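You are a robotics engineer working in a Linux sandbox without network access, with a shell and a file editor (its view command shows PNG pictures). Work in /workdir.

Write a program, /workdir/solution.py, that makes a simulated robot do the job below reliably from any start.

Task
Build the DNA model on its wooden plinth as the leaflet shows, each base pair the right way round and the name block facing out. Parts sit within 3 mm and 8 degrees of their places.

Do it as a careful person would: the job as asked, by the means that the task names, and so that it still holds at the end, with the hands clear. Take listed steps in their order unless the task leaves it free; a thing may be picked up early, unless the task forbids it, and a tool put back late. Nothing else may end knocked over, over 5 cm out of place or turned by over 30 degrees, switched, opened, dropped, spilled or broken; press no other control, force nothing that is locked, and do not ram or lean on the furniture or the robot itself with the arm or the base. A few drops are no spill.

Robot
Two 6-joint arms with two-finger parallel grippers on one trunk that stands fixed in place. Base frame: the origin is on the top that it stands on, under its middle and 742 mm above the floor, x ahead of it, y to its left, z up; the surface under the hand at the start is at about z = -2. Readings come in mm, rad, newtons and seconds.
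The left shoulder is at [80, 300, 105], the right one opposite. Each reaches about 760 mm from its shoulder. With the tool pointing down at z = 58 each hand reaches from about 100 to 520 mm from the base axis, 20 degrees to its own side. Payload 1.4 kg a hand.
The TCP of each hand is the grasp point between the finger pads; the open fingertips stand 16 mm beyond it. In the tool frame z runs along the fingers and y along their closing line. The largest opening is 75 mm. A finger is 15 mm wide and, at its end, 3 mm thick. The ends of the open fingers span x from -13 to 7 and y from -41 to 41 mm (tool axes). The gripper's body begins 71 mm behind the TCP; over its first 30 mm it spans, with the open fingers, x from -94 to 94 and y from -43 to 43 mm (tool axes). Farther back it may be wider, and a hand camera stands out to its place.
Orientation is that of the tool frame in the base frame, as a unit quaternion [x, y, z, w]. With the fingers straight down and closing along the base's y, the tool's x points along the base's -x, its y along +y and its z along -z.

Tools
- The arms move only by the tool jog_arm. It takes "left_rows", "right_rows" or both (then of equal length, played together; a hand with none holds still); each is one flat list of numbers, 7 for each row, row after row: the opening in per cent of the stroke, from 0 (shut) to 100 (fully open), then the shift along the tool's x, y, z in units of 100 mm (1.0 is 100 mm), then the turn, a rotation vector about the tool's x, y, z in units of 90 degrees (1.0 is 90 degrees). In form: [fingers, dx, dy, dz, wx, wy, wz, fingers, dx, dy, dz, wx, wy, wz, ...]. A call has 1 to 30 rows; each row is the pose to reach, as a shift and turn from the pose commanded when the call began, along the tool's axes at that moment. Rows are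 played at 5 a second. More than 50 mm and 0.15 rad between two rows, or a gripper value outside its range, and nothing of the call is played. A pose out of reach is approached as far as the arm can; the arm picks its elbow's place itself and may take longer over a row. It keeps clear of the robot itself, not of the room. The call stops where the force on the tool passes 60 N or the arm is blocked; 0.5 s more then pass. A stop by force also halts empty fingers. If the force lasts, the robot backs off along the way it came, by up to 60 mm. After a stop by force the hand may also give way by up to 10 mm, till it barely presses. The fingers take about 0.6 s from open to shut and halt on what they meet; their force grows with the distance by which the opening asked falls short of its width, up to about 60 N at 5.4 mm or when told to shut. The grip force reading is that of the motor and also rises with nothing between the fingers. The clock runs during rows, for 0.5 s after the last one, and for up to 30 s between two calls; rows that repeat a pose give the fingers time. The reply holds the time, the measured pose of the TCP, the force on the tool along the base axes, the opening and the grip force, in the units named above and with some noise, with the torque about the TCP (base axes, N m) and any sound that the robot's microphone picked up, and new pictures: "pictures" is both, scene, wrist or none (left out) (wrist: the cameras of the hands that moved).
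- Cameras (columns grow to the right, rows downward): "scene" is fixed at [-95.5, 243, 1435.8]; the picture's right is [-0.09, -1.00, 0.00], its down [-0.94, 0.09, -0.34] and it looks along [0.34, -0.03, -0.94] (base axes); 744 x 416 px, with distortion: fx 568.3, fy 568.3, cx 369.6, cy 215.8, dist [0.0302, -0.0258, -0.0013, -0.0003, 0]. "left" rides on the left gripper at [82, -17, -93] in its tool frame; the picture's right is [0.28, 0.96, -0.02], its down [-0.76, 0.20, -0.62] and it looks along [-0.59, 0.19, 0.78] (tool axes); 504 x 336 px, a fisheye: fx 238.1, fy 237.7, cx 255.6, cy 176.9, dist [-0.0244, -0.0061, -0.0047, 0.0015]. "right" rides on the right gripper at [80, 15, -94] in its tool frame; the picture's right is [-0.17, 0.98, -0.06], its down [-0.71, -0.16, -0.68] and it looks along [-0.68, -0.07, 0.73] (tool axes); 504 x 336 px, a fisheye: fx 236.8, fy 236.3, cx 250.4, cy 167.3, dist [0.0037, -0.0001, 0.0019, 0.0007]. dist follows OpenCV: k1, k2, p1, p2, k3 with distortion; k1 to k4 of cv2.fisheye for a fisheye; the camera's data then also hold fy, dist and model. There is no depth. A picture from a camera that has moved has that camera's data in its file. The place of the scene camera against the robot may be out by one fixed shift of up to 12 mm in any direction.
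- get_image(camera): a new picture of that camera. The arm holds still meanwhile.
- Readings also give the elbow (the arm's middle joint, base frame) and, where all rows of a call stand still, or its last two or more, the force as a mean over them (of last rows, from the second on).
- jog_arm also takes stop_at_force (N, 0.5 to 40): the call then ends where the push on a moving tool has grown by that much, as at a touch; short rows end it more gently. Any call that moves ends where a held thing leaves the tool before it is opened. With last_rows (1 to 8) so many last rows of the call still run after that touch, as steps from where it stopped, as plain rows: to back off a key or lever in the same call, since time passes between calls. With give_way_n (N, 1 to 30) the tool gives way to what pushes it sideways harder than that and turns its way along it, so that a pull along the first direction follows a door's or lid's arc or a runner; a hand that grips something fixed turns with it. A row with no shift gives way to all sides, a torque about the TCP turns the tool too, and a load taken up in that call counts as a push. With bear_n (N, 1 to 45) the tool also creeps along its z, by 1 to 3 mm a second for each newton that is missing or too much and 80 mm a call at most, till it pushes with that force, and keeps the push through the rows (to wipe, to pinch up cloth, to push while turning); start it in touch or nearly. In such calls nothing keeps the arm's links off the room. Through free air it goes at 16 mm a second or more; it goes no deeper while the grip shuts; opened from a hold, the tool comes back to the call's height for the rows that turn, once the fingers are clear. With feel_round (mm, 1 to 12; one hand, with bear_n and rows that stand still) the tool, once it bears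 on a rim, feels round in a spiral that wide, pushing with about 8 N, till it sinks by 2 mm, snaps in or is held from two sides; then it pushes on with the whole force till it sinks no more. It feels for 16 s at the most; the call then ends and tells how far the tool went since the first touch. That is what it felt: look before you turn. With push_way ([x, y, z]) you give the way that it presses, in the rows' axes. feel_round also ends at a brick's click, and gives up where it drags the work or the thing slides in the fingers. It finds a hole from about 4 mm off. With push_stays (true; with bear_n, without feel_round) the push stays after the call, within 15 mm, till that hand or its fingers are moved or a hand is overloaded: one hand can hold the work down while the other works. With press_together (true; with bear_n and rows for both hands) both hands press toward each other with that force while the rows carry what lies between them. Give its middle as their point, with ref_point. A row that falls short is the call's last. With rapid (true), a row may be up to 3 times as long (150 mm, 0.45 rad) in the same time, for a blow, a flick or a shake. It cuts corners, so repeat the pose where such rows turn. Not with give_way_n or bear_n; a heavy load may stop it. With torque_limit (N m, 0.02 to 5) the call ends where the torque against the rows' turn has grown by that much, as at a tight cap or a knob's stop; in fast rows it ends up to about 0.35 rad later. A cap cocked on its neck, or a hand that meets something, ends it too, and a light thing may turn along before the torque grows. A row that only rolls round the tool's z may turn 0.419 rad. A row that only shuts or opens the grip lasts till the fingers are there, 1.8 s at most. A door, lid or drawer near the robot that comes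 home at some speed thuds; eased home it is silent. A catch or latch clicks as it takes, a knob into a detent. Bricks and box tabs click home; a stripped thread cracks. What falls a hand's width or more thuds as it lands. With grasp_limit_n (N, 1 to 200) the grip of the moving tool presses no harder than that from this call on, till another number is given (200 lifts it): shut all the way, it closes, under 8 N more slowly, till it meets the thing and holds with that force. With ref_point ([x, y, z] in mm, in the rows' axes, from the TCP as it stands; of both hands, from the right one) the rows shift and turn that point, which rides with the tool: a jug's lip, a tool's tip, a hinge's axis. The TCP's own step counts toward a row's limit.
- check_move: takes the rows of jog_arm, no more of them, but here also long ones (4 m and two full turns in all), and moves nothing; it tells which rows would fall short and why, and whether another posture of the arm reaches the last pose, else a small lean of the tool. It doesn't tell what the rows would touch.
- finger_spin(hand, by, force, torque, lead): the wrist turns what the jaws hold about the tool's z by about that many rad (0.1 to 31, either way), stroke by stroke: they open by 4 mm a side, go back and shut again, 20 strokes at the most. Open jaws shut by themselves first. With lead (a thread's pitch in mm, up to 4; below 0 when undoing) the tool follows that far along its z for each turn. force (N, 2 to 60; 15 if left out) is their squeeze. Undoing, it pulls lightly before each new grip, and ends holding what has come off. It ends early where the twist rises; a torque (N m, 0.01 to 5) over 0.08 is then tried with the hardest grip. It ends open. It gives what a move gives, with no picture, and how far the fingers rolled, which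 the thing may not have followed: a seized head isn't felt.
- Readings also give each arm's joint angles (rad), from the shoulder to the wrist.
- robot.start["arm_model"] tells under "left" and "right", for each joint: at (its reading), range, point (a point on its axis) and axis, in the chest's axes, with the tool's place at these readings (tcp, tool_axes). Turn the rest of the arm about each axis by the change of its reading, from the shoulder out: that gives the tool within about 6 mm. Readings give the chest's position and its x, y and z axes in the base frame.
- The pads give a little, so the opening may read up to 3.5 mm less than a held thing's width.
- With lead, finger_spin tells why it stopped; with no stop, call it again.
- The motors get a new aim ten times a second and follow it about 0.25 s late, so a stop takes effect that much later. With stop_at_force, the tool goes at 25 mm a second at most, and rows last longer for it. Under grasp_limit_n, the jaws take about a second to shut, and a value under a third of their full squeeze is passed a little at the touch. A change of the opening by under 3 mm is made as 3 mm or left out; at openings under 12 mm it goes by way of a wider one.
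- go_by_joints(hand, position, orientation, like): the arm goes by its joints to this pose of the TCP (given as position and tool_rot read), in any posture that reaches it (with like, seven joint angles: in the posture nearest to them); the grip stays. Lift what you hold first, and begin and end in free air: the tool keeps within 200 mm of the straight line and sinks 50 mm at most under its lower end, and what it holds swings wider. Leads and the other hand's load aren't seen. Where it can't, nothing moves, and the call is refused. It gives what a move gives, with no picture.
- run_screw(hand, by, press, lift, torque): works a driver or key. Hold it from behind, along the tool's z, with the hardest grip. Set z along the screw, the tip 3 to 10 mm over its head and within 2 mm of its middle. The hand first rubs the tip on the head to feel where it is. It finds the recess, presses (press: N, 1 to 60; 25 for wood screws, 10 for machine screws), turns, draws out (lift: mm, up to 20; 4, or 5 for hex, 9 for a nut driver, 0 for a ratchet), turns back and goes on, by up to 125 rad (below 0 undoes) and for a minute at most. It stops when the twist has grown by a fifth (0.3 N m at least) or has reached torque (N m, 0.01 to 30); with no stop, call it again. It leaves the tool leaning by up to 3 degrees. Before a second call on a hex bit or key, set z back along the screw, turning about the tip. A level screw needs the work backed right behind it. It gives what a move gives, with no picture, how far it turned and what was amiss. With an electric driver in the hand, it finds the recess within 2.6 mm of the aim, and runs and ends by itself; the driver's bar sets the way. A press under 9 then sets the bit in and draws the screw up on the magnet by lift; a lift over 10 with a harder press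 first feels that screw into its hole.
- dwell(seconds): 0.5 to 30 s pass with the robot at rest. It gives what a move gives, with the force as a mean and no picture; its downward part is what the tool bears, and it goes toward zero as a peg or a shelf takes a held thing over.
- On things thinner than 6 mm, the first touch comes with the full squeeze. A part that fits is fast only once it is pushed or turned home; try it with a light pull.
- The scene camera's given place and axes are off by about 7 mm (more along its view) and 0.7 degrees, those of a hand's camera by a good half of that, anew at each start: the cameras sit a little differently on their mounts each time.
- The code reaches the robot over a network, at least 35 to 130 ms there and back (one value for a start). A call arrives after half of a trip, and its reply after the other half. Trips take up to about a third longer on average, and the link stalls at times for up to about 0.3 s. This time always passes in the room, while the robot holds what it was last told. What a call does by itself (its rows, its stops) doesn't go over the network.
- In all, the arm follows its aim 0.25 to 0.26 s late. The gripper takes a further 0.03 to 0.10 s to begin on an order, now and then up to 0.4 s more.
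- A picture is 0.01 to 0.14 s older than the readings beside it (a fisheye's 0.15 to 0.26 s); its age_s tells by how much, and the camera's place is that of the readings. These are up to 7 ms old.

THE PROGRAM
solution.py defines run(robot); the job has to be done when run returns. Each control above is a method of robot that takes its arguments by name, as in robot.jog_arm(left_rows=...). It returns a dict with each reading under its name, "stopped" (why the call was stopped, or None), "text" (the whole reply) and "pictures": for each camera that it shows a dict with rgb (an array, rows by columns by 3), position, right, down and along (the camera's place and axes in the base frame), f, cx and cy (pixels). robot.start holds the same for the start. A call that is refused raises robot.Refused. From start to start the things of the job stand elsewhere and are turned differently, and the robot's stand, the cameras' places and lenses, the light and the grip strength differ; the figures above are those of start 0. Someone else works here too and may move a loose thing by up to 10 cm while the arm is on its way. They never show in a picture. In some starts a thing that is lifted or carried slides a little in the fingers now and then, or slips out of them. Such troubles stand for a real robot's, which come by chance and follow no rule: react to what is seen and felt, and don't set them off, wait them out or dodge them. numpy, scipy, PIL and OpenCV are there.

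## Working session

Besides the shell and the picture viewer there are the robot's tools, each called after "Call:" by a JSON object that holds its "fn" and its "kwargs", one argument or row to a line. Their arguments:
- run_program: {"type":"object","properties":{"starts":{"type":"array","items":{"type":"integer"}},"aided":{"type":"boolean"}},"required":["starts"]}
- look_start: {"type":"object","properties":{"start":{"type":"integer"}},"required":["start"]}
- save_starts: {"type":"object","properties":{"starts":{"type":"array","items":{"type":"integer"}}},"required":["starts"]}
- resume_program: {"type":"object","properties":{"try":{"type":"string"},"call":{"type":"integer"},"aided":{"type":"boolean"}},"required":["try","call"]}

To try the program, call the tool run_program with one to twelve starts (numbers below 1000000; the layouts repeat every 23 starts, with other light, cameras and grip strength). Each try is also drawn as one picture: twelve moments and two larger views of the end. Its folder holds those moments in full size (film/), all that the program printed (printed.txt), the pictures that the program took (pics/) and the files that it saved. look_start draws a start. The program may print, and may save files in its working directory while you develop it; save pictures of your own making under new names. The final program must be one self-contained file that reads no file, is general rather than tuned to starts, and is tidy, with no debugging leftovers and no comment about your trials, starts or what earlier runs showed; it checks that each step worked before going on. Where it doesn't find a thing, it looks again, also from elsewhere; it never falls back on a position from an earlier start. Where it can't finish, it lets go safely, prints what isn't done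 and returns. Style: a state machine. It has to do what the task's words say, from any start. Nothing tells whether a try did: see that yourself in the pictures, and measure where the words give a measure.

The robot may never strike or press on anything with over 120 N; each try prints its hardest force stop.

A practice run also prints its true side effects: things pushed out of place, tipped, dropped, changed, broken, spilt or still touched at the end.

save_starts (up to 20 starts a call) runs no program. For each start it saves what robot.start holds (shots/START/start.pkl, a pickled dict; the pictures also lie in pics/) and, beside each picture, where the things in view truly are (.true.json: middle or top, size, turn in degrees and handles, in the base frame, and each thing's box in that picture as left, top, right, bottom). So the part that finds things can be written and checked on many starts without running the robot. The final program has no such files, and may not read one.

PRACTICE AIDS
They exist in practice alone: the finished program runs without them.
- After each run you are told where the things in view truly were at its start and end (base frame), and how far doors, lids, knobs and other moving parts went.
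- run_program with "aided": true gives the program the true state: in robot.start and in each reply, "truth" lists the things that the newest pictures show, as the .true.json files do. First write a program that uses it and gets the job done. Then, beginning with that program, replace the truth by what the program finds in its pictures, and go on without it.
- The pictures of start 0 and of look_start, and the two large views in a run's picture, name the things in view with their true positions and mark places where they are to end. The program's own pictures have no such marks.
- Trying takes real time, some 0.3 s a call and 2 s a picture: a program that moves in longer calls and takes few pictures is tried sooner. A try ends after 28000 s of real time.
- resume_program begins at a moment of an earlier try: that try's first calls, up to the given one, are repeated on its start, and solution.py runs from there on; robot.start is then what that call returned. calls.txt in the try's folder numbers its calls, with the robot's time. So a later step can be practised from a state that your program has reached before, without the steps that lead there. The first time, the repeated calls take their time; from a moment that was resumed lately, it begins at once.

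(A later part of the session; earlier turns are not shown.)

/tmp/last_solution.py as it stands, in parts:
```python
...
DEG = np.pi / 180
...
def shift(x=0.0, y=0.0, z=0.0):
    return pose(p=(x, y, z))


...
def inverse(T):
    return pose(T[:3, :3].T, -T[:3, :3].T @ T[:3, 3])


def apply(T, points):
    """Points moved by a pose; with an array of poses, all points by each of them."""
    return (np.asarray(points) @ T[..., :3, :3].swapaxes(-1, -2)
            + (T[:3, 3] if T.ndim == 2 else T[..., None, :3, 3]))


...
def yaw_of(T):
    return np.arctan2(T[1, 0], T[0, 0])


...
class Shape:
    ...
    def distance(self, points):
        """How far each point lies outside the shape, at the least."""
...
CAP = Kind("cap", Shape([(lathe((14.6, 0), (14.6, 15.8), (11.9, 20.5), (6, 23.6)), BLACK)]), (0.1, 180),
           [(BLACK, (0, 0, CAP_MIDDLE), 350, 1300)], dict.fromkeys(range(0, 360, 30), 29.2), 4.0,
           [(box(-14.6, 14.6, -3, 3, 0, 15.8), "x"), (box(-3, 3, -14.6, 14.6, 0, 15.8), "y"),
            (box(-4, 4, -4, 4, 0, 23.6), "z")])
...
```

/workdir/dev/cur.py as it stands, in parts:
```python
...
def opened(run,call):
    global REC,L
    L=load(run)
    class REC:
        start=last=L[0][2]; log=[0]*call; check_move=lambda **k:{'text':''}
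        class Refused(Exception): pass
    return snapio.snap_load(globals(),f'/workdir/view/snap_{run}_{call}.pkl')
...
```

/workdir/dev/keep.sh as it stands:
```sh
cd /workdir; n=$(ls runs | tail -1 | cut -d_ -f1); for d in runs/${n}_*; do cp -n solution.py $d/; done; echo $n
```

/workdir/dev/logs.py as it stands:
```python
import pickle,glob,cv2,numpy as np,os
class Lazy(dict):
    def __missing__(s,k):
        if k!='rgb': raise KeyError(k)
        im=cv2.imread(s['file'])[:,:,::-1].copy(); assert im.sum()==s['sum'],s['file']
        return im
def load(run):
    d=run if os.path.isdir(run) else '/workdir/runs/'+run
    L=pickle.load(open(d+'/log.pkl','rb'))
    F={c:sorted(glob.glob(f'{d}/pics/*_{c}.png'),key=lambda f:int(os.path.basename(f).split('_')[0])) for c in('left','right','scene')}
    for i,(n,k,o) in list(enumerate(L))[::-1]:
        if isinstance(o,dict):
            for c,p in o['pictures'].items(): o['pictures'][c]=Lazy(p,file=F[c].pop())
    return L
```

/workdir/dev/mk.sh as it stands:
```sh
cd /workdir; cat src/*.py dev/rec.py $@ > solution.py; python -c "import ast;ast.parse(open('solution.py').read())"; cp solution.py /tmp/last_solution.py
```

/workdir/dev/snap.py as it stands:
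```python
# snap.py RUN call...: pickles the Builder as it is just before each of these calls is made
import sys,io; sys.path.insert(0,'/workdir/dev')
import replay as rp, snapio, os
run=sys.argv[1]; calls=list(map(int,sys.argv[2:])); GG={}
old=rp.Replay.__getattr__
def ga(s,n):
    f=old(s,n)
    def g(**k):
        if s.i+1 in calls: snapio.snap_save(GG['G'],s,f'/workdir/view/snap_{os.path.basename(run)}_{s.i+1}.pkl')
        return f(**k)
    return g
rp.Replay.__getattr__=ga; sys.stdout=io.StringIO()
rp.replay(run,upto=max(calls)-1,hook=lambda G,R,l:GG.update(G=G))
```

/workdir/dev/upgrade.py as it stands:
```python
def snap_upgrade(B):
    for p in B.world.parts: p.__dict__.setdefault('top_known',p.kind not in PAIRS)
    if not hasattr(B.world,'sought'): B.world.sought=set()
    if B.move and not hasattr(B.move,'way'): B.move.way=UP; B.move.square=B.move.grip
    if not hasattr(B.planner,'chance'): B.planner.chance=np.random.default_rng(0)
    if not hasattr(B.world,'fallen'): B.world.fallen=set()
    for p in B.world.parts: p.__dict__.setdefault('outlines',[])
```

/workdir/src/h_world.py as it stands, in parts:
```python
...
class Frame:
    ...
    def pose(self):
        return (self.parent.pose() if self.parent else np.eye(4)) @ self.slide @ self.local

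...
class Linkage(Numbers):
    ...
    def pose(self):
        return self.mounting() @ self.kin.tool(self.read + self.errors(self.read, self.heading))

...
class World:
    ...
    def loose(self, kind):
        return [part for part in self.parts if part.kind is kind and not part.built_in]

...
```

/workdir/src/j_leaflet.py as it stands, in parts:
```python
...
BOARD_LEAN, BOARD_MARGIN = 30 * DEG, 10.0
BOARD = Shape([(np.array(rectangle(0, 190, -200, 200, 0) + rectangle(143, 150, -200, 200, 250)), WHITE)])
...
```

View /workdir/runs/036_start220/film.png

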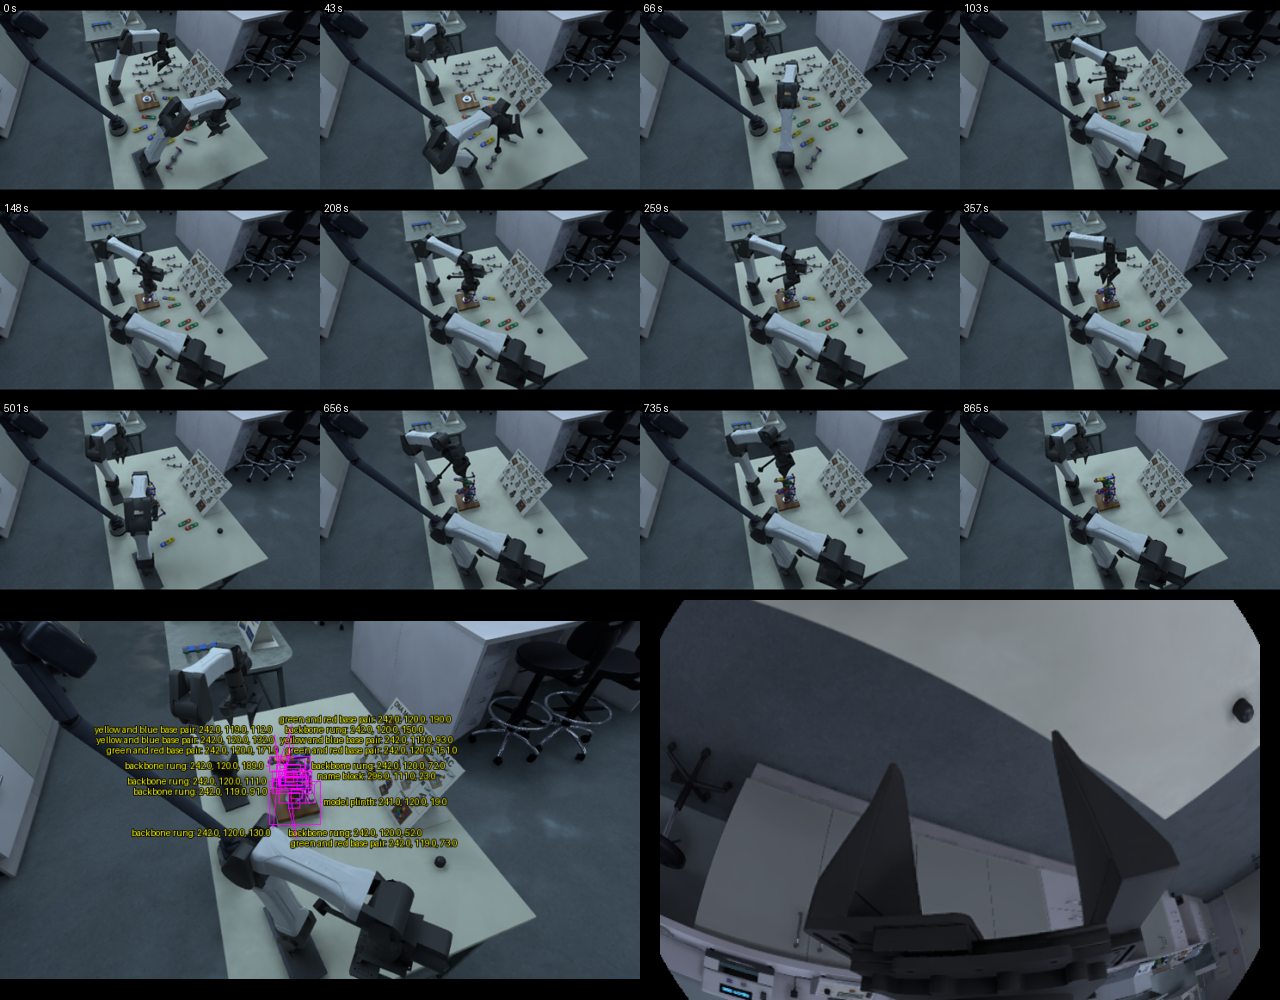

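```bash
cd /workdir; sh dev/mk.sh; cat src/l_plan.py
```

```text
# ---------------------------------------------------------------------------
# Choosing the part, the hand and the grip
# ---------------------------------------------------------------------------

LEANS = np.arange(-45, 46, 5) * DEG
JAW_PLAY, MOST_ROLL = 13.0, 1.93
PICK_HOVER, SEAT_HOVER = 34.0, 18.0
BLOCKED = 1000.0


def grips_of(kind, size):
    """The jaws' poses on a part, for each of its turns and each lean about the closing line."""
    turns = about(2, np.array(list(kind.grips))[:, None] * DEG)
    grips = poses(turns @ DOWN[:3, :3] @ about(1, LEANS), np.zeros(3)) @ shift(z=-12)
    lowest = apply(grips, FINGERS[1].corners[:8])[..., 2].min(-1)
    grips[..., 2, 3] += kind.tip_height * size - lowest
    return grips


def sized(T, size):
    return pose(T, T[:3, 3] * size)


def seat_of(world, step):
    """Where a step's part has to go on the model as it truly stands, eased toward its ideal place."""
    place = world.plinth.pose() @ sized(step.place, world.size)
    if step.under is None:
        return place
    seat = step.under.part.pose() @ sized(inverse(step.under.place) @ step.place, world.size)
    play = spread((0.6, 0.6, 0), (0, 0, 1))
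    return seat @ from_twist((0.5 * to_twist(inverse(seat) @ place)).clip(-play, play))


class Move:
    """A hand takes a part with a grip, to a step's seat or else to a spot on the table.

    twin_turn: the turn after which the part looks the same and is to be put down.
    squared: the grip once the pads have shut.
    way: the direction that the hand comes from and leaves in.
    """

    def __init__(self, hand, part, grip, width, twin_turn=0.0, step=None, spot=None):
        self.hand, self.part, self.grip, self.width = hand, part, grip, width
        self.twin_turn, self.step, self.spot = twin_turn, step, spot
        self.squared, self.way, self.attempts = grip, UP, 0


def penalty(*lacks):
    """Nothing where nothing is lacking; else BLOCKED, and more the more is lacking."""
    lack = sum(np.clip(each, 0, None) for each in lacks)
    return (lack > 0) * BLOCKED + 5 * lack


def crowding(room, postures, width):
    """What the lack of room costs for each column of postures, with the jaws open for that width."""
    def least(gaps):
        return gaps.reshape(postures.shape[:2]).min(0)

    beads = arm_beads(room.hand, postures.reshape(-1, 6), hand_beads(room.hand, width + JAW_PLAY, 7))
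    # The robot guards its trunk by itself, so a grip close to it is worth asking for.
    to_trunk = least(room.clearance(beads, 18, room.trunk))
    beads[..., 3] += 5 * (beads[..., 3] > 0)
    gap = least(room.clearance(beads, 7, room.things))
    return (7 - gap) / 3 + (18 - to_trunk) / 6 + penalty(1.5 - gap, -12 - to_trunk, 1 - least(room.headroom(beads)))


def least_tipped(hand, part, size, grips, width):
    """For each grip, the pose over the table in which the hand can let go of the part most nearly upright."""
    leans = np.mgrid[-1.4:1.41:0.08, -1.4:1.41:0.08, 0:1].reshape(3, -1).T
    # Ways that may point up, in the jaws' axes and then in the part's.
    ups = np.vstack([grips[:, 2, :3], Rotation.from_rotvec(leans[np.linalg.norm(leans, axis=1) < 1.4]).apply(-UP)])
    gripper, beads = hand_beads(hand, width + JAW_PLAY, 7), part.shape.beads(10) * size
    lowest = (ups @ gripper[:, :3].T - gripper[:, 3] - 6 * (gripper[:, 3] > 0)).min(1)
    ups = ups @ grips[:, :3, :3].transpose(0, 2, 1)
    foot = (ups @ beads[:, :3].T - beads[:, 3]).min(2)
    fall = (foot - lowest - (ups * grips[:, None, :3, 3]).sum(2)).clip(0)
    tilt = np.arccos(ups[..., 2].clip(-1, 1))
    best = np.arange(len(grips)), (tilt + (fall / 8) ** 2).argmin(1)
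    turns = Rotation.from_rotvec(unit(np.cross(ups[best], UP)) * tilt[best][:, None])
    return poses(turns.as_matrix(), np.outer((fall - foot)[best], UP))


class Pinch:
    """Seeks a grip across one axis of a part's handle: from any side and, if need be, askew.

    A sample is a row of numbers from -1 to 1: the place on the handle (3), the skew (3), the turn
    about the closing line, which way round the jaws are, and how steeply the hand comes.
    """

    PAD = np.mgrid[-5:6:2, 0:1, 1:16:2].reshape(3, -1).T

    def __init__(self, world, hand, part, handle, axis):
        self.hand, self.part, self.size, self.axis = hand, part, world.size, axis
        self.middle, self.half = handle.mean(0) * world.size, np.ptp(handle, axis=0) * world.size / 2
        self.width, self.across = 2 * self.half[axis], np.arange(3) != axis
        self.room, self.room_for_part = (Room(world, hand, ignore, other_at_rest=True) for ignore in (None, part))

    def unfold(self, samples):
        """The samples' grips, the same as the pads will square them, and the ways that the hand comes from."""
        points = self.middle + samples[:, :3] * (self.half + 2) * self.across
        skew = Rotation.from_rotvec(samples[:, 3:6] * np.abs(samples[:, 3:6]) * (0.45, 0, 0.3)).as_matrix()
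        R = (np.roll(np.eye(3), self.axis - 1, axis=0) @ about(1, 3.5 * samples[:, 6])
             @ about(2, np.pi * (samples[:, 7] > 0)))
        grips, squared = (poses(turns, points) @ shift(z=-14) for turns in (R @ skew, R))
        return grips, squared, unit(UP * (1 + samples[:, 8:]) - (self.part.pose() @ grips)[:, :3, 2])

    def weigh(self, samples):
        """Best is a firm, square grip near the part's middle, with which it can be stood upright."""
        hand, shape, T = self.hand, self.part.shape, self.part.pose()
        grips, squared, ways = self.unfold(samples)
        places = poses(T[:3, :3], T[:3, 3] + np.multiply.outer((0, 7, 16, PICK_HOVER), ways))
        postures, slack = hand.posture_for(places @ grips)
        pads = np.array([apply(grips, self.PAD + (0, side * self.width / 2, 0)) for side in FINGERS])
        met = (np.abs(pads - self.middle) < self.half)[..., self.across].all(3).mean(2).min(0)
        costs = penalty(100 * (0.06 - slack.min(0)), 100 * (np.abs(postures[..., 5]).max(0) - MOST_ROLL),
                        50 * (0.12 - met), 50 * ((T @ grips)[:, 2, 2] + 0.2))
        some = np.argsort(costs, kind="stable")[:100]
        costs += (0.8 / (met + 0.01) + 15 * ((grips - squared)[:, :3, :3] ** 2).sum((1, 2))
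                  + np.abs(pads[..., 0].mean((0, 2))) / 25 + 2 * (1 + (T @ grips)[:, 2, 2])
                  + 0.2 * postures[0, :, 5] ** 2 + 5 * hand.bad_luck(T @ grips))
        tilt = tilt_of(least_tipped(hand, self.part, self.size, squared[some], self.width))
        toppling = (10 if self.part.kind is BLOCK else 4) * tilt + 20 * (tilt - 1.2).clip(0, 0.5)
        shut = apply(squared[some], hand_beads(hand, self.width + 2, 4)[:, :3]) / self.size
        fouling = 0.5 - shape.distance(shut.reshape(-1, 3)).reshape(len(some), -1).min(1)
        lying, *lifted = (self.room_for_part.clearance(carried(each, shape.beads(8) * self.size), 0)
                          for each in places[:, some])
        return samples[some], (costs[some] + toppling + penalty(fouling, *lying - lifted)
                              + 2 * crowding(self.room, postures[:, some], self.width))

    def find(self, chance):
        """The cost and the move of the best grip found."""
        samples, costs = self.weigh(chance.uniform(-1, 1, (3000, 9)))
        for stir in (0.3, 0.3, 0.2, 0.1):
            best = samples[np.argsort(costs)[:8]]
            near = np.tile(best, (50, 1)) + chance.normal(0, stir, (400, 9)) * (1, 1, 1, 1, 1, 1, 0.2, 0, 1)
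            samples, costs = self.weigh(np.vstack([best, near.clip(-1, 1)]))
        grip, squared, way = (each[costs.argmin()] for each in self.unfold(samples))
        move = Move(self.hand, self.part, grip, self.width)
        move.squared, move.way = squared, way
        DEBUG("pinch", self.hand.arm.side, self.width, costs.min(), np.arccos(-np.r_[grip[2, 2], (self.part.pose() @ grip)[2, 2]]) / DEG, to_twist(inverse(squared) @ grip)[3:] / DEG) if VERBOSE else 0
        return costs.min(), move


class Planner:
    """Weighs the ways to get on with a step. Costs are arrays over a part's grips."""

    RELAY_COST = 5.0

    def __init__(self, world):
        self.world, self.chance = world, np.random.default_rng(0)

    def costs(self, hand, kind, place, rise, hover, **room):
        """What it costs to have the open jaws on a part at a place, from rise up to hover above it."""
        size, room = self.world.size, Room(self.world, hand, other_at_rest=True, **room)
        places = np.array([shift(z=z) @ place for z in (2.0, rise, hover)])[:, None, None]
        postures, leans = hand.reach(places, grips_of(kind, size))
        costs = (leans[1] / (2 * DEG)) ** 2 + (leans[2] / (15 * DEG)) ** 2
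        costs += (LEANS / DEG / (20 if kind is BLOCK else 35)) ** 2
        costs += 0.2 * postures[1, ..., 5] ** 2 + 2 * (1.1 - postures[1, ..., 2]).clip(0)
        costs += 5 * hand.bad_luck(places[1] @ grips_of(kind, size))
        costs[(leans[:2].max(0) > 14.5 * DEG) | (np.abs(postures[..., 5]).max(0) > MOST_ROLL)] = np.inf
        for row, width in enumerate(kind.grips.values()):
            able = np.flatnonzero(costs[row] < np.inf)
            if len(able):
                costs[row, able] += crowding(room, postures[::2, row, able], width * size)
        return np.where(costs < BLOCKED, costs, np.inf)

    def pick_costs(self, hand, part, place=None, **room):
        place = part.pose() if place is None else place
        return self.costs(hand, part.kind, place, 0.0, PICK_HOVER, ignore=part, **room)

    @staticmethod
    def twins(kind):
        """By how many of its grips' turns a part may be turned without it mattering."""
        turns = np.array(list(kind.grips)) * DEG
        return np.flatnonzero(np.abs(wrap(turns, kind.fit_symmetry)) < 0.01)

    def join(self, hand, part, pick, put, **goal):
        """The cost and the move for the best grip, given the costs at its two ends."""
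        kind, twins = part.kind, self.twins(part.kind)
        costs = np.array([pick + np.roll(put, twin, axis=0) for twin in twins])
        twin, row, lean = np.unravel_index(costs.argmin(), costs.shape)
        width = list(kind.grips.values())[row] * self.world.size
        return costs.min(), Move(hand, part, grips_of(kind, self.world.size)[row, lean], width,
                                 list(kind.grips)[twins[twin]] * DEG, **goal)

    def hemmed_in(self):
        """The loose parts that no hand could take once the helix stands."""
        world = self.world
        return [part for part in world.parts
                if part.parent is world.table and part.kind.grips and not world.is_astray(part)
                and not any(self.pick_costs(hand, part, model_built=True).min() < 6 for hand in world.hands)]

    def spots(self, part, hands):
        """Free poses for a part on the table, the best for these hands first."""
        world = self.world
        places = np.mgrid[120:560:20, -700:701:20].reshape(2, -1).T
        reach = cdist(places, [hand.arm.kin.base[:2] for hand in hands])
        fit = (world.is_table(places) & (np.abs(reach - 350) < 190).all(1)
               & (np.linalg.norm(places - world.plinth.pose()[:2, 3], axis=1) > 140))
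        places, yaws = np.c_[places[fit], np.full(fit.sum(), world.floor)], np.arange(0, 360, 30) * DEG
        spots = poses(about(2, yaws), places[:, None]).reshape(-1, 4, 4)
        beads = np.vstack([part.shape.beads(14) * world.size, (0, 0, 8, 22)])
        room = Room(world, hands[0], part, other_at_rest=True)
        gap, space = room.clearance(carried(spots, beads), 25), room.clearance(string(places, places, 0, 1), 120)
        costs = np.repeat((((reach[fit] - 350) / 100) ** 2).sum(1) - space / 15, len(yaws)) - gap / 5
        costs += np.linalg.norm(spots[:, :3, 3] - part.pose()[:3, 3], axis=1) / 300
        costs += np.random.default_rng(part.relays).exponential(1.5, len(costs))
        return [spots[k] for k in np.argsort(costs) if gap[k] > 8]

    def relay(self, part, picks, seats):
        """The best move to a spot from which the part can be taken on; picks and seats are by hand."""
        options = [(np.inf, None)]
        routes = sorted(((picks[a].min() + seats[b].min(), a, b) for a in picks for b in seats),
                        key=lambda route: route[0])
        for least, first, second in routes:
            if least + 1 >= min(option[0] for option in options):
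                break
            for count, spot in enumerate(self.spots(part, (first, second))[:120]):
                onward = self.pick_costs(second, part, spot, model_built=True)
                cost, move = self.join(first, part, picks[first], self.pick_costs(first, part, spot), spot=spot)
                options.append((cost + self.join(second, part, onward, seats[second])[0], move))
                if min(option[0] for option in options) < least + 0.5 + count / 6:
                    break
        return min(options, key=lambda option: option[0])

    def rescue(self, part):
        """The best move that gets a part out of any plight, to put it down in the open; or None."""
        pinches = [Pinch(self.world, hand, part, handle, axis) for hand in self.world.hands
                   for handle, axes in part.kind.handles for axis in map("xyz".index, axes)
                   if np.ptp(handle[:, axis]) * self.world.size < FULL_GAP - 2]
        cost, move = min((pinch.find(self.chance) for pinch in pinches), key=lambda option: option[0])
        DEBUG("rescue cost", cost)
        return move if cost < BLOCKED else None

    def refuge(self, hand, part):
        """A pose in the open where a hand can put down the part that it holds."""
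        room, fingers = Room(self.world, hand), hand_beads(hand, hand.arm.gap + JAW_PLAY, 7)
        attitude = least_tipped(hand, part, self.world.size, inverse(part.local)[None], hand.arm.gap)[0]
        for spot in self.spots(part, [hand])[:600]:
            postures, leans = hand.reach(np.array([spot, shift(z=PICK_HOVER) @ spot]) @ attitude, inverse(part.local))
            beads = arm_beads(hand, postures, fingers)
            if (leans.max() < 3 * DEG and np.abs(postures[:, 5]).max() < MOST_ROLL
                    and room.headroom(beads).min() > -4 and room.clearance(beads, 16).min() > 15):
                DEBUG("refuge", spot[:2, 3], tilt_of(attitude) / DEG, attitude[2, 3])
                return spot @ attitude
        raise Setback("there is no free spot for the %s" % part.kind.name)

    def thumb(self, step, part, force):
        """The move that presses the top of a part with a finger's outer face."""
        options = []
        ends = np.array([self.world.top_of(part, above) for above in (-6, PICK_HOVER)])
        for hand in self.world.hands:
            arm, room, fist = hand.arm, Room(self.world, hand, part, other_at_rest=True), hand_beads(hand, 0.0, 7)
            for side, yaw in itertools.product(FINGERS, np.arange(0, 360, 10) * DEG):
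                grip = turn(z=yaw) @ DOWN @ turn(x=side * 80 * DEG) @ shift(3, -5 * side, -3)
                postures, leans = hand.reach(ends, grip)
                strain = arm.bearing_down(postures[0], force)
                if leans.max() > DEG or arm.kin.slack(postures[0] + np.outer((0, 1), strain)).min() < 0.08:
                    continue
                beads = arm_beads(hand, postures, fist)
                gap = min(room.clearance(beads[:, beads[0, :, 3] > 0], 25).min(), room.headroom(beads).min(),
                          4 * room.clearance(beads, 8).min())
                if gap > 5:
                    reach = np.linalg.norm(ends[0, :2, 3] - arm.kin.base[:2])
                    cost = reach / 30 + 3 * postures[0, 5] ** 2 + 15 * np.linalg.norm(strain) - gap
                    # The robot's guard also bars an aim that lies in its own body.
                    aimed_at = carried(hand.chain(postures[:1] + strain)[0], fist)
                    cost += 30 * max(abs(postures[0, 4]) - 1.2, 0) - room.clearance(aimed_at, 30, room.trunk)[0] / 2
                    options.append((cost + 10 * hand.bad_luck(ends[0] @ grip), Move(hand, part, grip, 0.0, 0.0, step)))
        if not options:
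            raise Setback("no hand can press the %s" % part.kind.name)
        DEBUG("thumb", len(options), min(option[0] for option in options))
        return min(options, key=lambda option: option[0])[1]

    def clear_away(self, part):
        picks = {hand: self.pick_costs(hand, part) for hand in self.world.hands}
        return self.relay(part, picks, {hand: np.zeros_like(picks[hand]) for hand in picks})[1]

    def supply(self, step, parts):
        """The best move of one of the parts to the step's seat, or toward it; or None."""
        world, seat = self.world, seat_of(self.world, step)
        entry = step.entry * world.size
        seats = {hand: self.costs(hand, step.kind, seat, entry - 2, entry + SEAT_HOVER) for hand in world.hands}
        picks = {part: {hand: self.pick_costs(hand, part) for hand in world.hands} for part in parts}
        for part, hand in itertools.product(parts, world.hands):
            picks[part][hand] += np.linalg.norm((part.pose() - seat)[:2, 3]) / 300 + 2 / (1 + part.sightings)
        best = min((self.join(hand, part, picks[part][hand], seats[hand], step=step)
                    for part in parts for hand in world.hands if part.turn_known),
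                   key=lambda option: option[0], default=(np.inf, None))
        ideal = min(costs.min() for costs in seats.values())
        for part in sorted(parts, key=lambda part: min(costs.min() for costs in picks[part].values())):
            surcharge = self.RELAY_COST * (1 + 3 * part.relays)
            if ideal + min(costs.min() for costs in picks[part].values()) + surcharge + 2 < best[0]:
                cost, move = self.relay(part, picks[part], seats)
                if cost + surcharge < best[0]:
                    DEBUG("relay cost", cost, "direct", best[0], "ideal", ideal)
                    return move
        DEBUG("direct cost", best[0], "ideal", ideal)
        return best[1] if best[0] < np.inf else None
```

Call:
{"fn": "run_program", "kwargs": {
  "starts": [220],
  "aided": true
}}

```text
start 220: the program ran to its end; ended at 834 s after 349 calls; force stops 0; side effects: none; picture: runs/037_start220/film.png
truly, at the start (base frame, mm): model plinth middle [241.0, 120.0, 19.0], turned 81.0 degrees; name block middle [346.0, -266.0, 1.0], turned -45.0 degrees; backbone rung middle [374.0, 252.0, 4.0], turned 0.0 degrees; green and red base pair middle [262.0, -92.0, -5.0], turned -177.0 degrees; backbone rung middle [264.0, 282.0, 4.0], turned -92.0 degrees; green and red base pair middle [382.0, -150.0, -5.0], turned -178.0 degrees; backbone rung middle [309.0, 421.0, 4.0], turned -22.0 degrees; yellow and blue base pair middle [118.0, -63.0, -5.0], turned 177.0 degrees; backbone rung middle [375.0, 521.0, 4.0], turned -16.0 degrees; yellow and blue base pair middle [391.0, 74.0, -5.0], turned -35.0 degrees; backbone rung middle [445.0, 146.0, 4.0], turned 146.0 degrees; yellow and blue base pair middle [177.0, -140.0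, -5.0], turned 7.0 degrees; backbone rung middle [497.0, 330.0, 4.0], turned -3.0 degrees; green and red base pair middle [407.0, -192.0, -5.0], turned 0.0 degrees; backbone rung middle [609.0, 378.0, 4.0], turned 142.0 degrees; green and red base pair middle [394.0, 0.0, -5.0], turned -9.0 degrees
truly, at the end (base frame, mm): model plinth middle [241.0, 120.0, 19.0], turned 81.0 degrees; name block middle [296.0, 111.0, 23.0], turned 81.0 degrees; backbone rung middle [241.0, 119.0, 72.0], turned -83.0 degrees; green and red base pair middle [241.0, 120.0, 151.0], turned 61.0 degrees; backbone rung middle [241.0, 120.0, 52.0], turned -119.0 degrees; green and red base pair middle [241.0, 120.0, 171.0], turned -83.0 degrees; backbone rung middle [241.0, 120.0, 111.0], turned -11.0 degrees; yellow and blue base pair middle [241.0, 119.0, 93.0], turned 133.0 degrees; backbone rung middle [241.0, 120.0, 150.0], turned -119.0 degrees; yellow and blue base pair middle [241.0, 120.0, 132.0], turned 25.0 degrees; backbone rung middle [241.0, 119.0, 91.0], turned 133.0 degrees; yellow and blue base pair middle [241.0, 119.0, 112.0], turned 169.0 degrees; backbone rung middle [241.0, 120.0, 130.0], turned 25.0 degrees; green and red base pair middle [241.0, 120.0, 190.0], turned -47.0 degrees; backbone rung middle [241.0, 120.0, 189.0], turned 133.0 degrees; green and red base pair middle [241.0, 119.0, 73.0], turned -83.0 degrees
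21 moves 11 setbacks; Not done: cap is not in.
```

```bash
cd /workdir && sh dev/keep.sh; grep -n "cap\|leaflet" runs/037_start220/trace.txt | cut -c1-160 | head -12; tail -42 runs/037_start220/trace.txt | cut -c1-160 | head -24; cat src/k_room.py
```

```text
037
185:Setback: no hand can bring cap to its place
190:Setback: no hand can bring cap to its place
195:Setback: no hand can bring cap to its place
200:Setback: no hand can bring cap to its place
205:Setback: no hand can bring cap to its place
210:Setback: no hand can bring cap to its place
215:Setback: no hand can bring cap to its place
220:Setback: no hand can bring cap to its place
225:Setback: no hand can bring cap to its place
230:Setback: no hand can bring cap to its place
235:Setback: no hand can bring cap to its place
238:Not done: cap is not in.
  [322] direct cost inf ideal 0.30 
  [322] direct cost inf ideal 0.30 
  [322] rescue cost 2220.80 
Setback: no hand can bring cap to its place
  [322] SEARCH [] 
  [326] direct cost inf ideal 0.30 
  [326] direct cost inf ideal 0.30 
  [326] rescue cost 2206.63 
Setback: no hand can bring cap to its place
  [326] SEARCH [] 
  [329] direct cost inf ideal 0.30 
  [329] direct cost inf ideal 0.30 
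  [329] rescue cost 2252.21 
Setback: no hand can bring cap to its place
  [329] SEARCH [] 
  [333] direct cost inf ideal 0.30 
  [333] direct cost inf ideal 0.30 
  [333] rescue cost 2221.17 
Setback: no hand can bring cap to its place
  [333] SEARCH [] 
  [337] direct cost inf ideal 0.30 
  [337] direct cost inf ideal 0.30 
  [337] rescue cost 2234.38 
Setback: no hand can bring cap to its place
# ---------------------------------------------------------------------------
# Room to move
# ---------------------------------------------------------------------------


def string(start, end, radius, count):
    """Balls (x, y, z, radius) from one point to another; the points may be arrays of points."""
    shares = np.linspace(0, 1, count)[:, None]
    points = np.asarray(start, float)[..., None, :] * (1 - shares) + np.asarray(end)[..., None, :] * shares
    return np.concatenate([points, np.full(points.shape[:-1] + (1,), float(radius))], -1)


MAST = Shape([(lathe((50, 0), (50, 50), (44, 85), (30, 112)), BLACK), (rod((-8, 0, 100), (-155, 0, 600), 27), BLACK)])
ARM_FOOT = Shape([(box(-42, 42, -106, 106, 0, 64), BLACK), (lathe((50, 0), (60, 110), (54, 150), (30, 170)), BLACK)])
WHOLE_HELIX = Shape([(lathe((66, PLINTH_HUB), (66, 235)), PURPLE)])
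GRIPPER_BODY = np.vstack([string((x, -33, -80), (x, 33, -80), 19, 4) for x in (-14, -34, -54, -74)]
                         + [string((-44, 0, -110), (-44, 0, -166), 38, 3)])


def hand_beads(hand, gap, spacing):
    """Balls that cover the gripper and its camera, in the jaws' frame."""
    camera = hand.camera.local[:3, 3]
    return np.vstack([GRIPPER_BODY, string((-10, 0, -118), camera - 12 * UP, 14, 5),
                      np.r_[camera + (6, 0, -10), 25]]
                     + [FINGERS[side].beads(spacing) + (0, side * gap / 2, 0, 0) for side in FINGERS])


def carried(T, beads):
    radii = np.broadcast_to(beads[:, 3:], T.shape[:-2] + (len(beads), 1))
    return np.concatenate([apply(T, beads[:, :3]), radii], -1)


def arm_beads(hand, postures, riders):
    """Balls that cover the arm in each posture, with those that ride on its jaws."""
    T, points, axes = hand.chain(postures)
    _, shoulder, elbow, wrist, centre, _ = np.moveaxis(points, -2, 0)
    along = unit(wrist - elbow)
    crook = elbow + 14 * along + 58 * np.cross(along, axes[..., 2, :])
    return np.concatenate([string(0.35 * shoulder + 0.65 * elbow, elbow, 50, 4), string(crook, wrist, 44, 9),
                           string(wrist, centre - 45 * axes[..., 4, :], 40, 3), carried(T, riders)], -2)


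class Room:
    """All that one hand has to keep clear of."""

    def __init__(self, world, hand, ignore=None, other_at_rest=False, model_built=False):
        self.hand, self.floor = hand, world.floor
        self.things = [(part.shape, part.pose(), world.size) for part in world.parts
                       if part is not ignore and part.parent is not hand.jaws]
        self.trunk = [(MAST, np.eye(4), 1.0)] + [(ARM_FOOT, shift(*each.arm.kin.base[:2]), 1.0) for each in world.hands]
        if world.leaflet:
            self.things.append((BOARD, world.leaflet[0] @ shift(-BOARD_MARGIN), world.leaflet[1]))
        if model_built and world.plinth:
            self.things.append((WHOLE_HELIX, world.plinth.pose(), world.size))
        self.peak = world.peak()
        other = world.other(hand)
        self.other = arm_beads(other, other.rest if other_at_rest else other.arm.read,
                               hand_beads(other, other.arm.gap, 40))

    def clearance(self, beads, enough, things=None):
        """For each row of balls, the least gap to the other arm or any thing, up to what is enough."""
        least = np.full(len(beads), float(enough))
        rows, flat = np.repeat(np.arange(len(beads)), beads.shape[1]), beads.reshape(-1, 4)
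        low, high = (flat[:, :3] - flat[:, 3:]).min(0), (flat[:, :3] + flat[:, 3:]).max(0)
        for shape, T, size in things or self.things + self.trunk:
            if np.linalg.norm(T[:3, 3] - T[:3, 3].clip(low, high)) > shape.reach * size + enough:
                continue
            local = apply(inverse(T), flat[:, :3]) / size
            outside = np.linalg.norm(local - local.clip(shape.low, shape.high), axis=1)
            near = np.flatnonzero(outside * size - flat[:, 3] < least[rows])
            if len(near):
                gaps = np.maximum(shape.distance(local[near]), outside[near] - 1e3 * (outside[near] == 0))
                np.minimum.at(least, rows[near], gaps * size - flat[near, 3])
        gaps = (cdist(flat[:, :3], self.other[:, :3]) - self.other[:, 3]).min(1) - flat[:, 3]
        return np.minimum(least, gaps.reshape(beads.shape[:2]).min(1) - 25)

    def headroom(self, beads):
        """The gap to the table; the corners of the arm's motors stand out of their large balls."""
        return (beads[..., 2] - beads[..., 3] - 40 * (beads[..., 3] >= 40)).min(-1) - self.floor

    def berth(self, beads):
        """The gap to a wide column round the helix, which the least touch may topple."""
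        outside = np.linalg.norm(beads[..., :2] - self.peak[:2], axis=-1) - 88
        return (np.maximum(outside, beads[..., 2] - self.peak[2]) - beads[..., 3]).min(-1)

    def gaps(self, postures, riders, enough):
        """For each posture: the clearance, the height over any part that may lie unseen, and the berth."""
        beads = arm_beads(self.hand, postures, riders)
        return np.c_[self.clearance(beads, enough), self.headroom(beads) - 22, self.berth(beads)]


class Route:
    """Seeks a smooth way for an arm to a goal posture.

    A way is a Bezier curve in bearing, radius, height and the share of the hand's turn.
    """

    LOWEST, HIGHEST = (-2.4, 20, 0, 0), (2.4, 680, 520, 1)

    def __init__(self, room, goal, riders, margin):
        self.room, self.hand, self.riders, self.margin = room, room.hand, riders, margin
        self.ends = np.array([self.hand.arm.aim, goal])
        jaws = self.hand.chain(self.ends)[0]
        x, y = (jaws[:, :2, 3] - self.hand.arm.kin.base[:2]).T
        self.start, self.end = np.c_[np.arctan2(y, x), np.hypot(x, y), jaws[:, 2, 3], (0, 1)]
        self.attitude, change = jaws[0, :3, :3], jaws[1, :3, :3] @ jaws[0, :3, :3].T
        by_joints = np.diff(self.ends[:, 0] - self.ends[:, 5])[0]
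        yaw = np.arctan2(change[1, 0] - change[0, 1], change[0, 0] + change[1, 1])
        self.yaw = by_joints + wrap(yaw - by_joints)
        self.tilt = rotation_vector(about(2, -self.yaw) @ change)
        self.gaps_at_ends = room.gaps(self.ends, riders, self.margin)

    def curve(self, handles):
        """Points along a curve at even distances, and those distances."""
        t = np.linspace(0, 1, 100)[:, None]
        fine = ((1 - t) ** 3 * self.start + t ** 3 * self.end
                + 3 * t * (1 - t) * ((1 - t) * handles[0] + t * handles[1]))
        steps = np.diff(fine, axis=0) * (1, 1, 1, 100 * (abs(self.yaw) + np.linalg.norm(self.tilt)))
        steps[:, 0] *= fine[1:, 1]
        gone = np.r_[0, np.cumsum(np.linalg.norm(steps, axis=1) + 1e-6)]
        marks = np.linspace(0, gone[-1], int(gone[-1] / 15) + 2)
        return np.array([np.interp(marks, gone, column) for column in fine.T]), marks

    def postures(self, bearing, radius, z, share):
        kin = self.hand.arm.kin
        R = about(2, self.yaw * share) @ Rotation.from_rotvec(np.outer(share, self.tilt)).as_matrix()
        p = np.c_[kin.base[0] + radius * np.cos(bearing), kin.base[1] + radius * np.sin(bearing), z]
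        return self.hand.posture_for(poses(R @ self.attitude, p))[0].clip(
            np.minimum(kin.low + 0.04, self.ends.min(0)), np.maximum(kin.high - 0.04, self.ends.max(0)))

    def weigh(self, handles, to_beat):
        """A way's cost, whether it is safe, and its postures. Short, low and roomy ways are cheap."""
        points, marks = self.curve(handles)
        cost = marks[-1] * (1 + points[2].mean() / 200)
        if cost > to_beat:
            return np.inf, False, None
        postures = self.postures(*points)
        if np.abs(np.diff(postures, axis=0)).max() > 0.5 or postures[:, 2].min() < 0.1:
            return np.inf, False, None
        from_ends = np.array([marks, marks[::-1]])[..., None]
        wanted = (self.gaps_at_ends[:, None] + from_ends * (0.3, 0.3, 0.1)).min(0).clip(None, self.margin)
        lack = (wanted - self.room.gaps(postures, self.riders, self.margin)).clip(0)
        return cost + (lack ** 2).sum(0) @ (10, 10, 2), (lack <= 1 + 0.3 * wanted.clip(0))[:, :2].all(), postures

    def find(self, chance):
        """The postures of the best way found, or None."""
        handles = self.start + np.c_[[1 / 3, 2 / 3]] * (self.end - self.start)
        least, safe, postures = self.weigh(handles, np.inf)
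        for attempt in range(700):
            if safe and attempt >= 90:
                break
            stir = chance.normal(0, (0.2, 70, 60, 0.4), (2, 4))
            if attempt < 30 or (attempt % 2 and not safe):
                detour = stir + (0, chance.normal(-50, 160), chance.exponential(150), 0)
                tried = self.start + np.sort(chance.uniform(-0.4, 1.4, (2, 1)).clip(0, 1), 0) * (self.end - self.start)
                tried += chance.uniform() * detour
            else:
                tried = handles + chance.uniform(0.1, 0.7) * stir
            tried = tried.clip(self.LOWEST, self.HIGHEST)
            outcome = self.weigh(tried, least if safe else np.inf)
            if (not outcome[1], outcome[0]) < (not safe, least):
                handles, (least, safe, postures) = tried, outcome
        DEBUG("route", attempt, np.r_[self.gaps_at_ends[:, 2], self.room.gaps(postures, self.riders, 18).min(0)].round()) if postures is not None and (attempt > 90 or self.room.gaps(postures, self.riders, 18)[:, 2].min() < min(16, *self.gaps_at_ends[:, 2]) - 8) else 0
        return [*postures[1:-1], self.ends[1]] if safe else None
```

```bash
cd /workdir && sed -n 170,186p runs/037_start220/trace.txt | cut -c1-160; cat dev/cur.py; time python dev/snap.py runs/037_start220 8 312 340 2>&1 | tail -3
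```

```text
  [287] approach [-2.    0.   34.17] F [-0.9 -0.2  0. ] q 0.99/178 -!
  [288] approach [-0.72  0.21 -0.89] F [ 0.1 -0.1  0.1] q 0.94/212 -!
  [295] direct cost 3.03 ideal 1.55 
[295] t=628 MOVE left G-C pair [239. -79.  -8.] -> base pair 9 w 22.6 lean -20
  [300] approach [ 2.86  1.67 36.16] F [-0.3  0.  -0.3] q 0.99/183 -!
  [301] approach [-1.26  0.46 -0.59] F [-0.3  0.5  0.1] q 0.93/178 -!
  [307] align [ 0.18 -1.58 18.43] [0.22 0.42 0.27] F [0.1 0.4 0.4] q 0.82/156 0.72/82
  [308] align [ 0.38  0.03 18.19] [0.47 0.17 0.26] F [-0.6  0.2 -0.7] q 0.88/160 0.71/78
  [310] insert 7.79 [1.07 0.38 8.49] [-0.1   0.16 -0.2 ] F [ 0.  -0.9  0.8] q 0.88/160 0.71/78
  [311] insert 1.49 [0.44 0.76 2.16] [-0.09  0.04 -0.2 ] F [0.1 0.  0.8] q 0.88/160 0.71/78
  [312] insert -3.00 [0.53 0.52 0.15] [0.02 0.65 0.03] F [ 0.2 -0.2  1.7] q 0.73/121 0.70/105
  [314] released [0.47 0.46 0.36] [-0.04  0.18 -0.13] [-0.71  1.52] F [ 0.3 -1.   0. ] q 0.97/149 0.85/114
  [314] direct cost inf ideal 0.30 
  [314] direct cost inf ideal 0.30 
  [314] rescue cost 2227.25 
Setback: no hand can bring cap to its place
  [314] SEARCH [] 
# exec this: current source + helpers to load snapshots and feed logged calls
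import os,sys,glob,time,io
os.environ['OMP_NUM_THREADS']=os.environ['OPENBLAS_NUM_THREADS']='1'
sys.path.insert(0,'/workdir/dev')
from logs import load
import snapio
for f in sorted(glob.glob('/workdir/src/*.py'))+['/workdir/dev/rec.py','/workdir/dev/upgrade.py']: exec(compile(open(f).read(),f,'exec'))
_s=open('/workdir/dev/lib.py').read(); exec(_s[_s.index('def draw'):])
def opened(run,call):
    global REC,L
    L=load(run)
    class REC:
        start=last=L[0][2]; log=[0]*call; check_move=lambda **k:{'text':''}
        class Refused(Exception): pass
    return snapio.snap_load(globals(),f'/workdir/view/snap_{run}_{call}.pkl')
def feed(B,i,widen=False):
    n,k,o=L[i]; REC.log=[0]*(i+1); look=None
    if n=='check_move': return
    for h in B.world.hands:
        a=h.arm; old=a.read; a.note(o); a.lag=(a.lag+a.read-old).clip(-a.STICKING,a.STICKING); a.aim=a.read; h.follow()
        if a.side in o['pictures'] and widen: W=B.world; W.belief.widen(W.handled,W.leeway(W.handled,0.3,0.3))
        if a.side in o['pictures']: look=Look(B.world,h,o['pictures'][a.side]); B.body.looks.append(look)
    return look
real	3m24.120s
user	3m9.613s
sys	0m10.528s
```

```bash
cd /workdir && cat > /tmp/q.py <<'E'
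exec(open('dev/cur.py').read())
np.set_printoptions(precision=1,suppress=True,linewidth=150)
for c in (8,312,340):
    try: B=BUILDER=opened('037_start220',c)
    except Exception as e: print(c,e); continue
    W=B.world
    print(c,[ (p.pose()[:3,3],p.sightings,p.turn_known,p.top_known) for p in W.loose(CAP)], W.size)
    print(' leaflet',W.leaflet[0][:3,3],yaw_of(W.leaflet[0])/DEG,W.leaflet[1], 'corners',apply(W.leaflet[0]@shift(-BOARD_MARGIN),np.array([BOARD.low,BOARD.high])*W.leaflet[1]))
    for p in W.loose(CAP):
        loc=apply(inverse(W.leaflet[0]@shift(-BOARD_MARGIN)),p.pose()[:3,3][None])/W.leaflet[1]
        print(' local',loc,BOARD.distance(loc))
E
python /tmp/q.py; cat src/j_leaflet.py | sed -n 1,75p; grep -n "def set_back_leaflet" -B22 -A16 src/h_world.py
```

```text
8 [(array([ 538.3, -297.3,   -8. ]), 5, np.False_, True)] 1.0428363774870988
 leaflet [515.4 -94.6  -8. ] -1.9551890650455948 1.1907671747844932 corners [[ 497.3 -332.3   -8. ]
 [ 739.6  136.   289.7]]
 local [[  33.4 -169.5   -0. ]] [0.]
312 [(array([ 538.9, -298.1,   -8.3]), 21, np.False_, True)] 1.0460174445868509
 leaflet [515.4 -94.6  -8. ] -1.9551890650455948 1.1907671747844932 corners [[ 497.3 -332.3   -8. ]
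 [ 739.6  136.   289.7]]
 local [[  34.  -170.1   -0.3]] [0.3]
340 [(array([ 538.9, -298.1,   -8.3]), 22, np.False_, True)] 1.046001214442615
 leaflet [515.4 -94.6  -8. ] -1.9551890650455948 1.1907671747844932 corners [[ 497.3 -332.3   -8. ]
 [ 739.6  136.   289.7]]
 local [[  33.9 -170.1   -0.3]] [0.3]
# ---------------------------------------------------------------------------
# What takes several pictures to find: the leaflet's board and the pale name block
# ---------------------------------------------------------------------------

BOARD_LEAN, BOARD_MARGIN = 30 * DEG, 10.0
BOARD = Shape([(np.array(rectangle(0, 190, -200, 200, 0) + rectangle(143, 150, -200, 200, 250)), WHITE)])
# Its coloured drawings, to the left of its middle and up its slope.
DRAWINGS = np.array([(152, 216), (74, 209), (-2, 206), (-75, 202), (-150, 198), (154, 117), (78, 115),
                     (2, 115), (-75, 114), (-151, 112), (157, 29), (78, 25), (-16, 36), (-131, 48)])


def colourfulness(rgb):
    return (5.3 - 6 * rgb.min(-1) / np.maximum(rgb.max(-1), 0.05)).clip(0, 1)


def find_leaflet(world, looks):
    """The board's pose and size that put colour on its drawings and none beside them, and how well they do."""
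    side = np.r_[DRAWINGS[:, 0], DRAWINGS[:, 0] + 39, DRAWINGS[:, 0] - 39]
    slope = np.tile(DRAWINGS[:, 1], 3)
    probes = np.c_[slope * np.sin(BOARD_LEAN), side, slope * np.cos(BOARD_LEAN)]
    weights = np.repeat([1.0, -0.5, -0.5], len(DRAWINGS)) / len(DRAWINGS)
    corner, cell, counts = np.array([300, -620, world.floor]), 8.0, np.array([80, 155, 30])
    cells = corner + cell * np.indices(counts).reshape(3, counts[0], -1).transpose(1, 2, 0)
    colour, views = 0.0, 1.0
    for look in looks:
        seen, rgb = look.sample(cells)
        colour, views = colour + seen * colourfulness(rgb), views + seen
    colour = (colour / views).reshape(counts)

    chance = np.random.default_rng(0)
    guesses = chance.uniform((380, -400, -0.45, 0.9), (700, 400, 0.45, 1.2), (60000, 4))
    for reach in (8, 5, 3, 0):
        T = poses(about(2, guesses[:, 2]), np.c_[guesses[:, :2], np.full(len(guesses), corner[2])])
        places = (apply(T, probes * guesses[:, 3, None, None]) - corner) / cell
        scores = map_coordinates(colour, places.transpose(2, 0, 1), order=1) @ weights
        best = np.argsort(-scores)[:60]
        found = (T[best[0]], guesses[best[0], 3], scores[best[0]])
        guesses = np.repeat(guesses[best], 50, axis=0)
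        guesses += chance.normal(size=guesses.shape) * reach * (1, 1, 0.005, 0.004)
    return found


def block_guesses(world, looks, count, height=0.0):
    """The places where edges like those of the name block's top show best, and how well.

    With a height over the table, only places on or against the plinth count.
    """
    cell, size, level = 1.5, world.size, world.floor + height
    corner = np.array([0, -850, level + BLOCK.shape.high[2] * size])
    cells = corner + cell * np.indices((480, 1130, 1))[..., 0].transpose(1, 2, 0)
    edges, views = np.zeros(cells.shape[:2], complex), np.full(cells.shape[:2], 0.7)
    for look in looks:
        middle = (look.camera()[:2, 3] - corner[:2]) / cell
        near = tuple(slice(max(int(m - 340), 0), int(m + 340)) for m in middle)
        seen, rgb = look.sample(cells[near], (TABLE, WOOD) if height else (TABLE,))
        shade = np.log(cv2.GaussianBlur(rgb.mean(2), (0, 0), 0.7).clip(0.05))
        slope = cv2.Sobel(shade, -1, 0, 1) / 8 + 1j * cv2.Sobel(shade, -1, 1, 0) / 8
        pale = cv2.erode((1 - colourfulness(rgb)) * (shade > -1.4), np.ones((5, 5), np.uint8))
        edges[near] += seen * (1.0 if height else pale) * slope ** 2 / (np.abs(slope) ** 2 + 0.05 ** 2)
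        views[near] += seen
    edges /= views
    half = BLOCK.shape.high[:2] * size
    offsets = cell * (np.indices((65, 65)).transpose(1, 2, 0) - 32)
    best, best_yaw = np.zeros(views.shape), np.zeros(views.shape)
    for yaw in np.arange(0, 180, 4) * DEG:
        outside, score = np.abs(offsets @ about(2, yaw)[:2, :2]) - half, 1.0
        along = (edges * np.exp(-2j * yaw)).real.astype(np.float32)
        for axis, evidence in enumerate((along, -along)):
            line = np.exp(-(outside[..., axis] / 1.5) ** 2)
            edge = line * (outside[..., 1 - axis] < -1)
            blank = line * (np.abs(outside[..., 1 - axis] - 9) < 4) + 0.1 * (outside.max(2) < -4.5)
            shown = cv2.filter2D(evidence.clip(0), -1, edge / edge.sum() - blank / blank.sum())
            score = score * np.sqrt(shown.clip(0))
        best, best_yaw = np.maximum(best, score), np.where(score > best, yaw, best_yaw)
    best *= (np.linalg.norm(cells - world.plinth.pose()[:3, 3], axis=2) < 130 if height
298-
299-    def is_table(self, places):
300-        """Whether these places (x, y) lie between things that have been seen on the table."""
301-        edges = ConvexHull(self.on_table).equations
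302-        return (places @ edges[:, :2].T + edges[:, 2]).max(1) < -10
303-
304-    def add(self, kind, T, astray=False):
305-        local = shift(*T[:2, 3]) @ turn(z=yaw_of(T))
306-        self.on_table += list(apply(local, kind.shape.beads(40)[:, :3])[:, :2])
307-        if kind is PLINTH and self.plinth:
308-            self.plinth.put(self.table, local, LYING_ANYWHERE)
309-            return self.plinth
310-        part = Part(self.belief, kind, self.table, local)
311-        if astray:
312-            part.put(self.table, inverse(self.table.pose()) @ T, spread(30, 20))
313-        if kind is CAP and CAP in self.sought:
314-            part.top_known = False
315-        if kind in self.fallen:
316-            self.set_back_leaflet(part)
317-        self.parts.append(part)
318-        return part
319-
320:    def set_back_leaflet(self, part):
321-        """The leaflet's place is known only roughly; a part that has come to lie against it tells it better."""
322-        x, y, z = apply(inverse(self.leaflet[0]) @ part.pose(), part.shape.corners * self.size).T
323-        overlap = (x - z * np.tan(BOARD_LEAN) + BOARD_MARGIN)[np.abs(y) < BOARD.high[1]].max(initial=0.0)
324-        if overlap < 5 * BOARD_MARGIN:
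325-            self.leaflet[0] = self.leaflet[0] @ shift(overlap)
326-
327-    def turn_over(self, part, half_turn):
328-        """Takes a part to lie the other way up than was thought."""
329-        part.put(part.parent, part.local @ shift(z=part.shape.high[2] * self.size) @ half_turn, spread(2, 2))
330-
331-    def lose(self, part):
332-        """Forgets a part that is not where it was; it is most likely near there."""
333-        self.curiosity += 10 * np.exp(-((self.cells - part.pose()[:2, 3]) ** 2).sum(1) / 130 ** 2)
334-        self.sought.add(part.kind)
335-        if part.parent is not self.table:
336-            self.fallen.add(part.kind)
```

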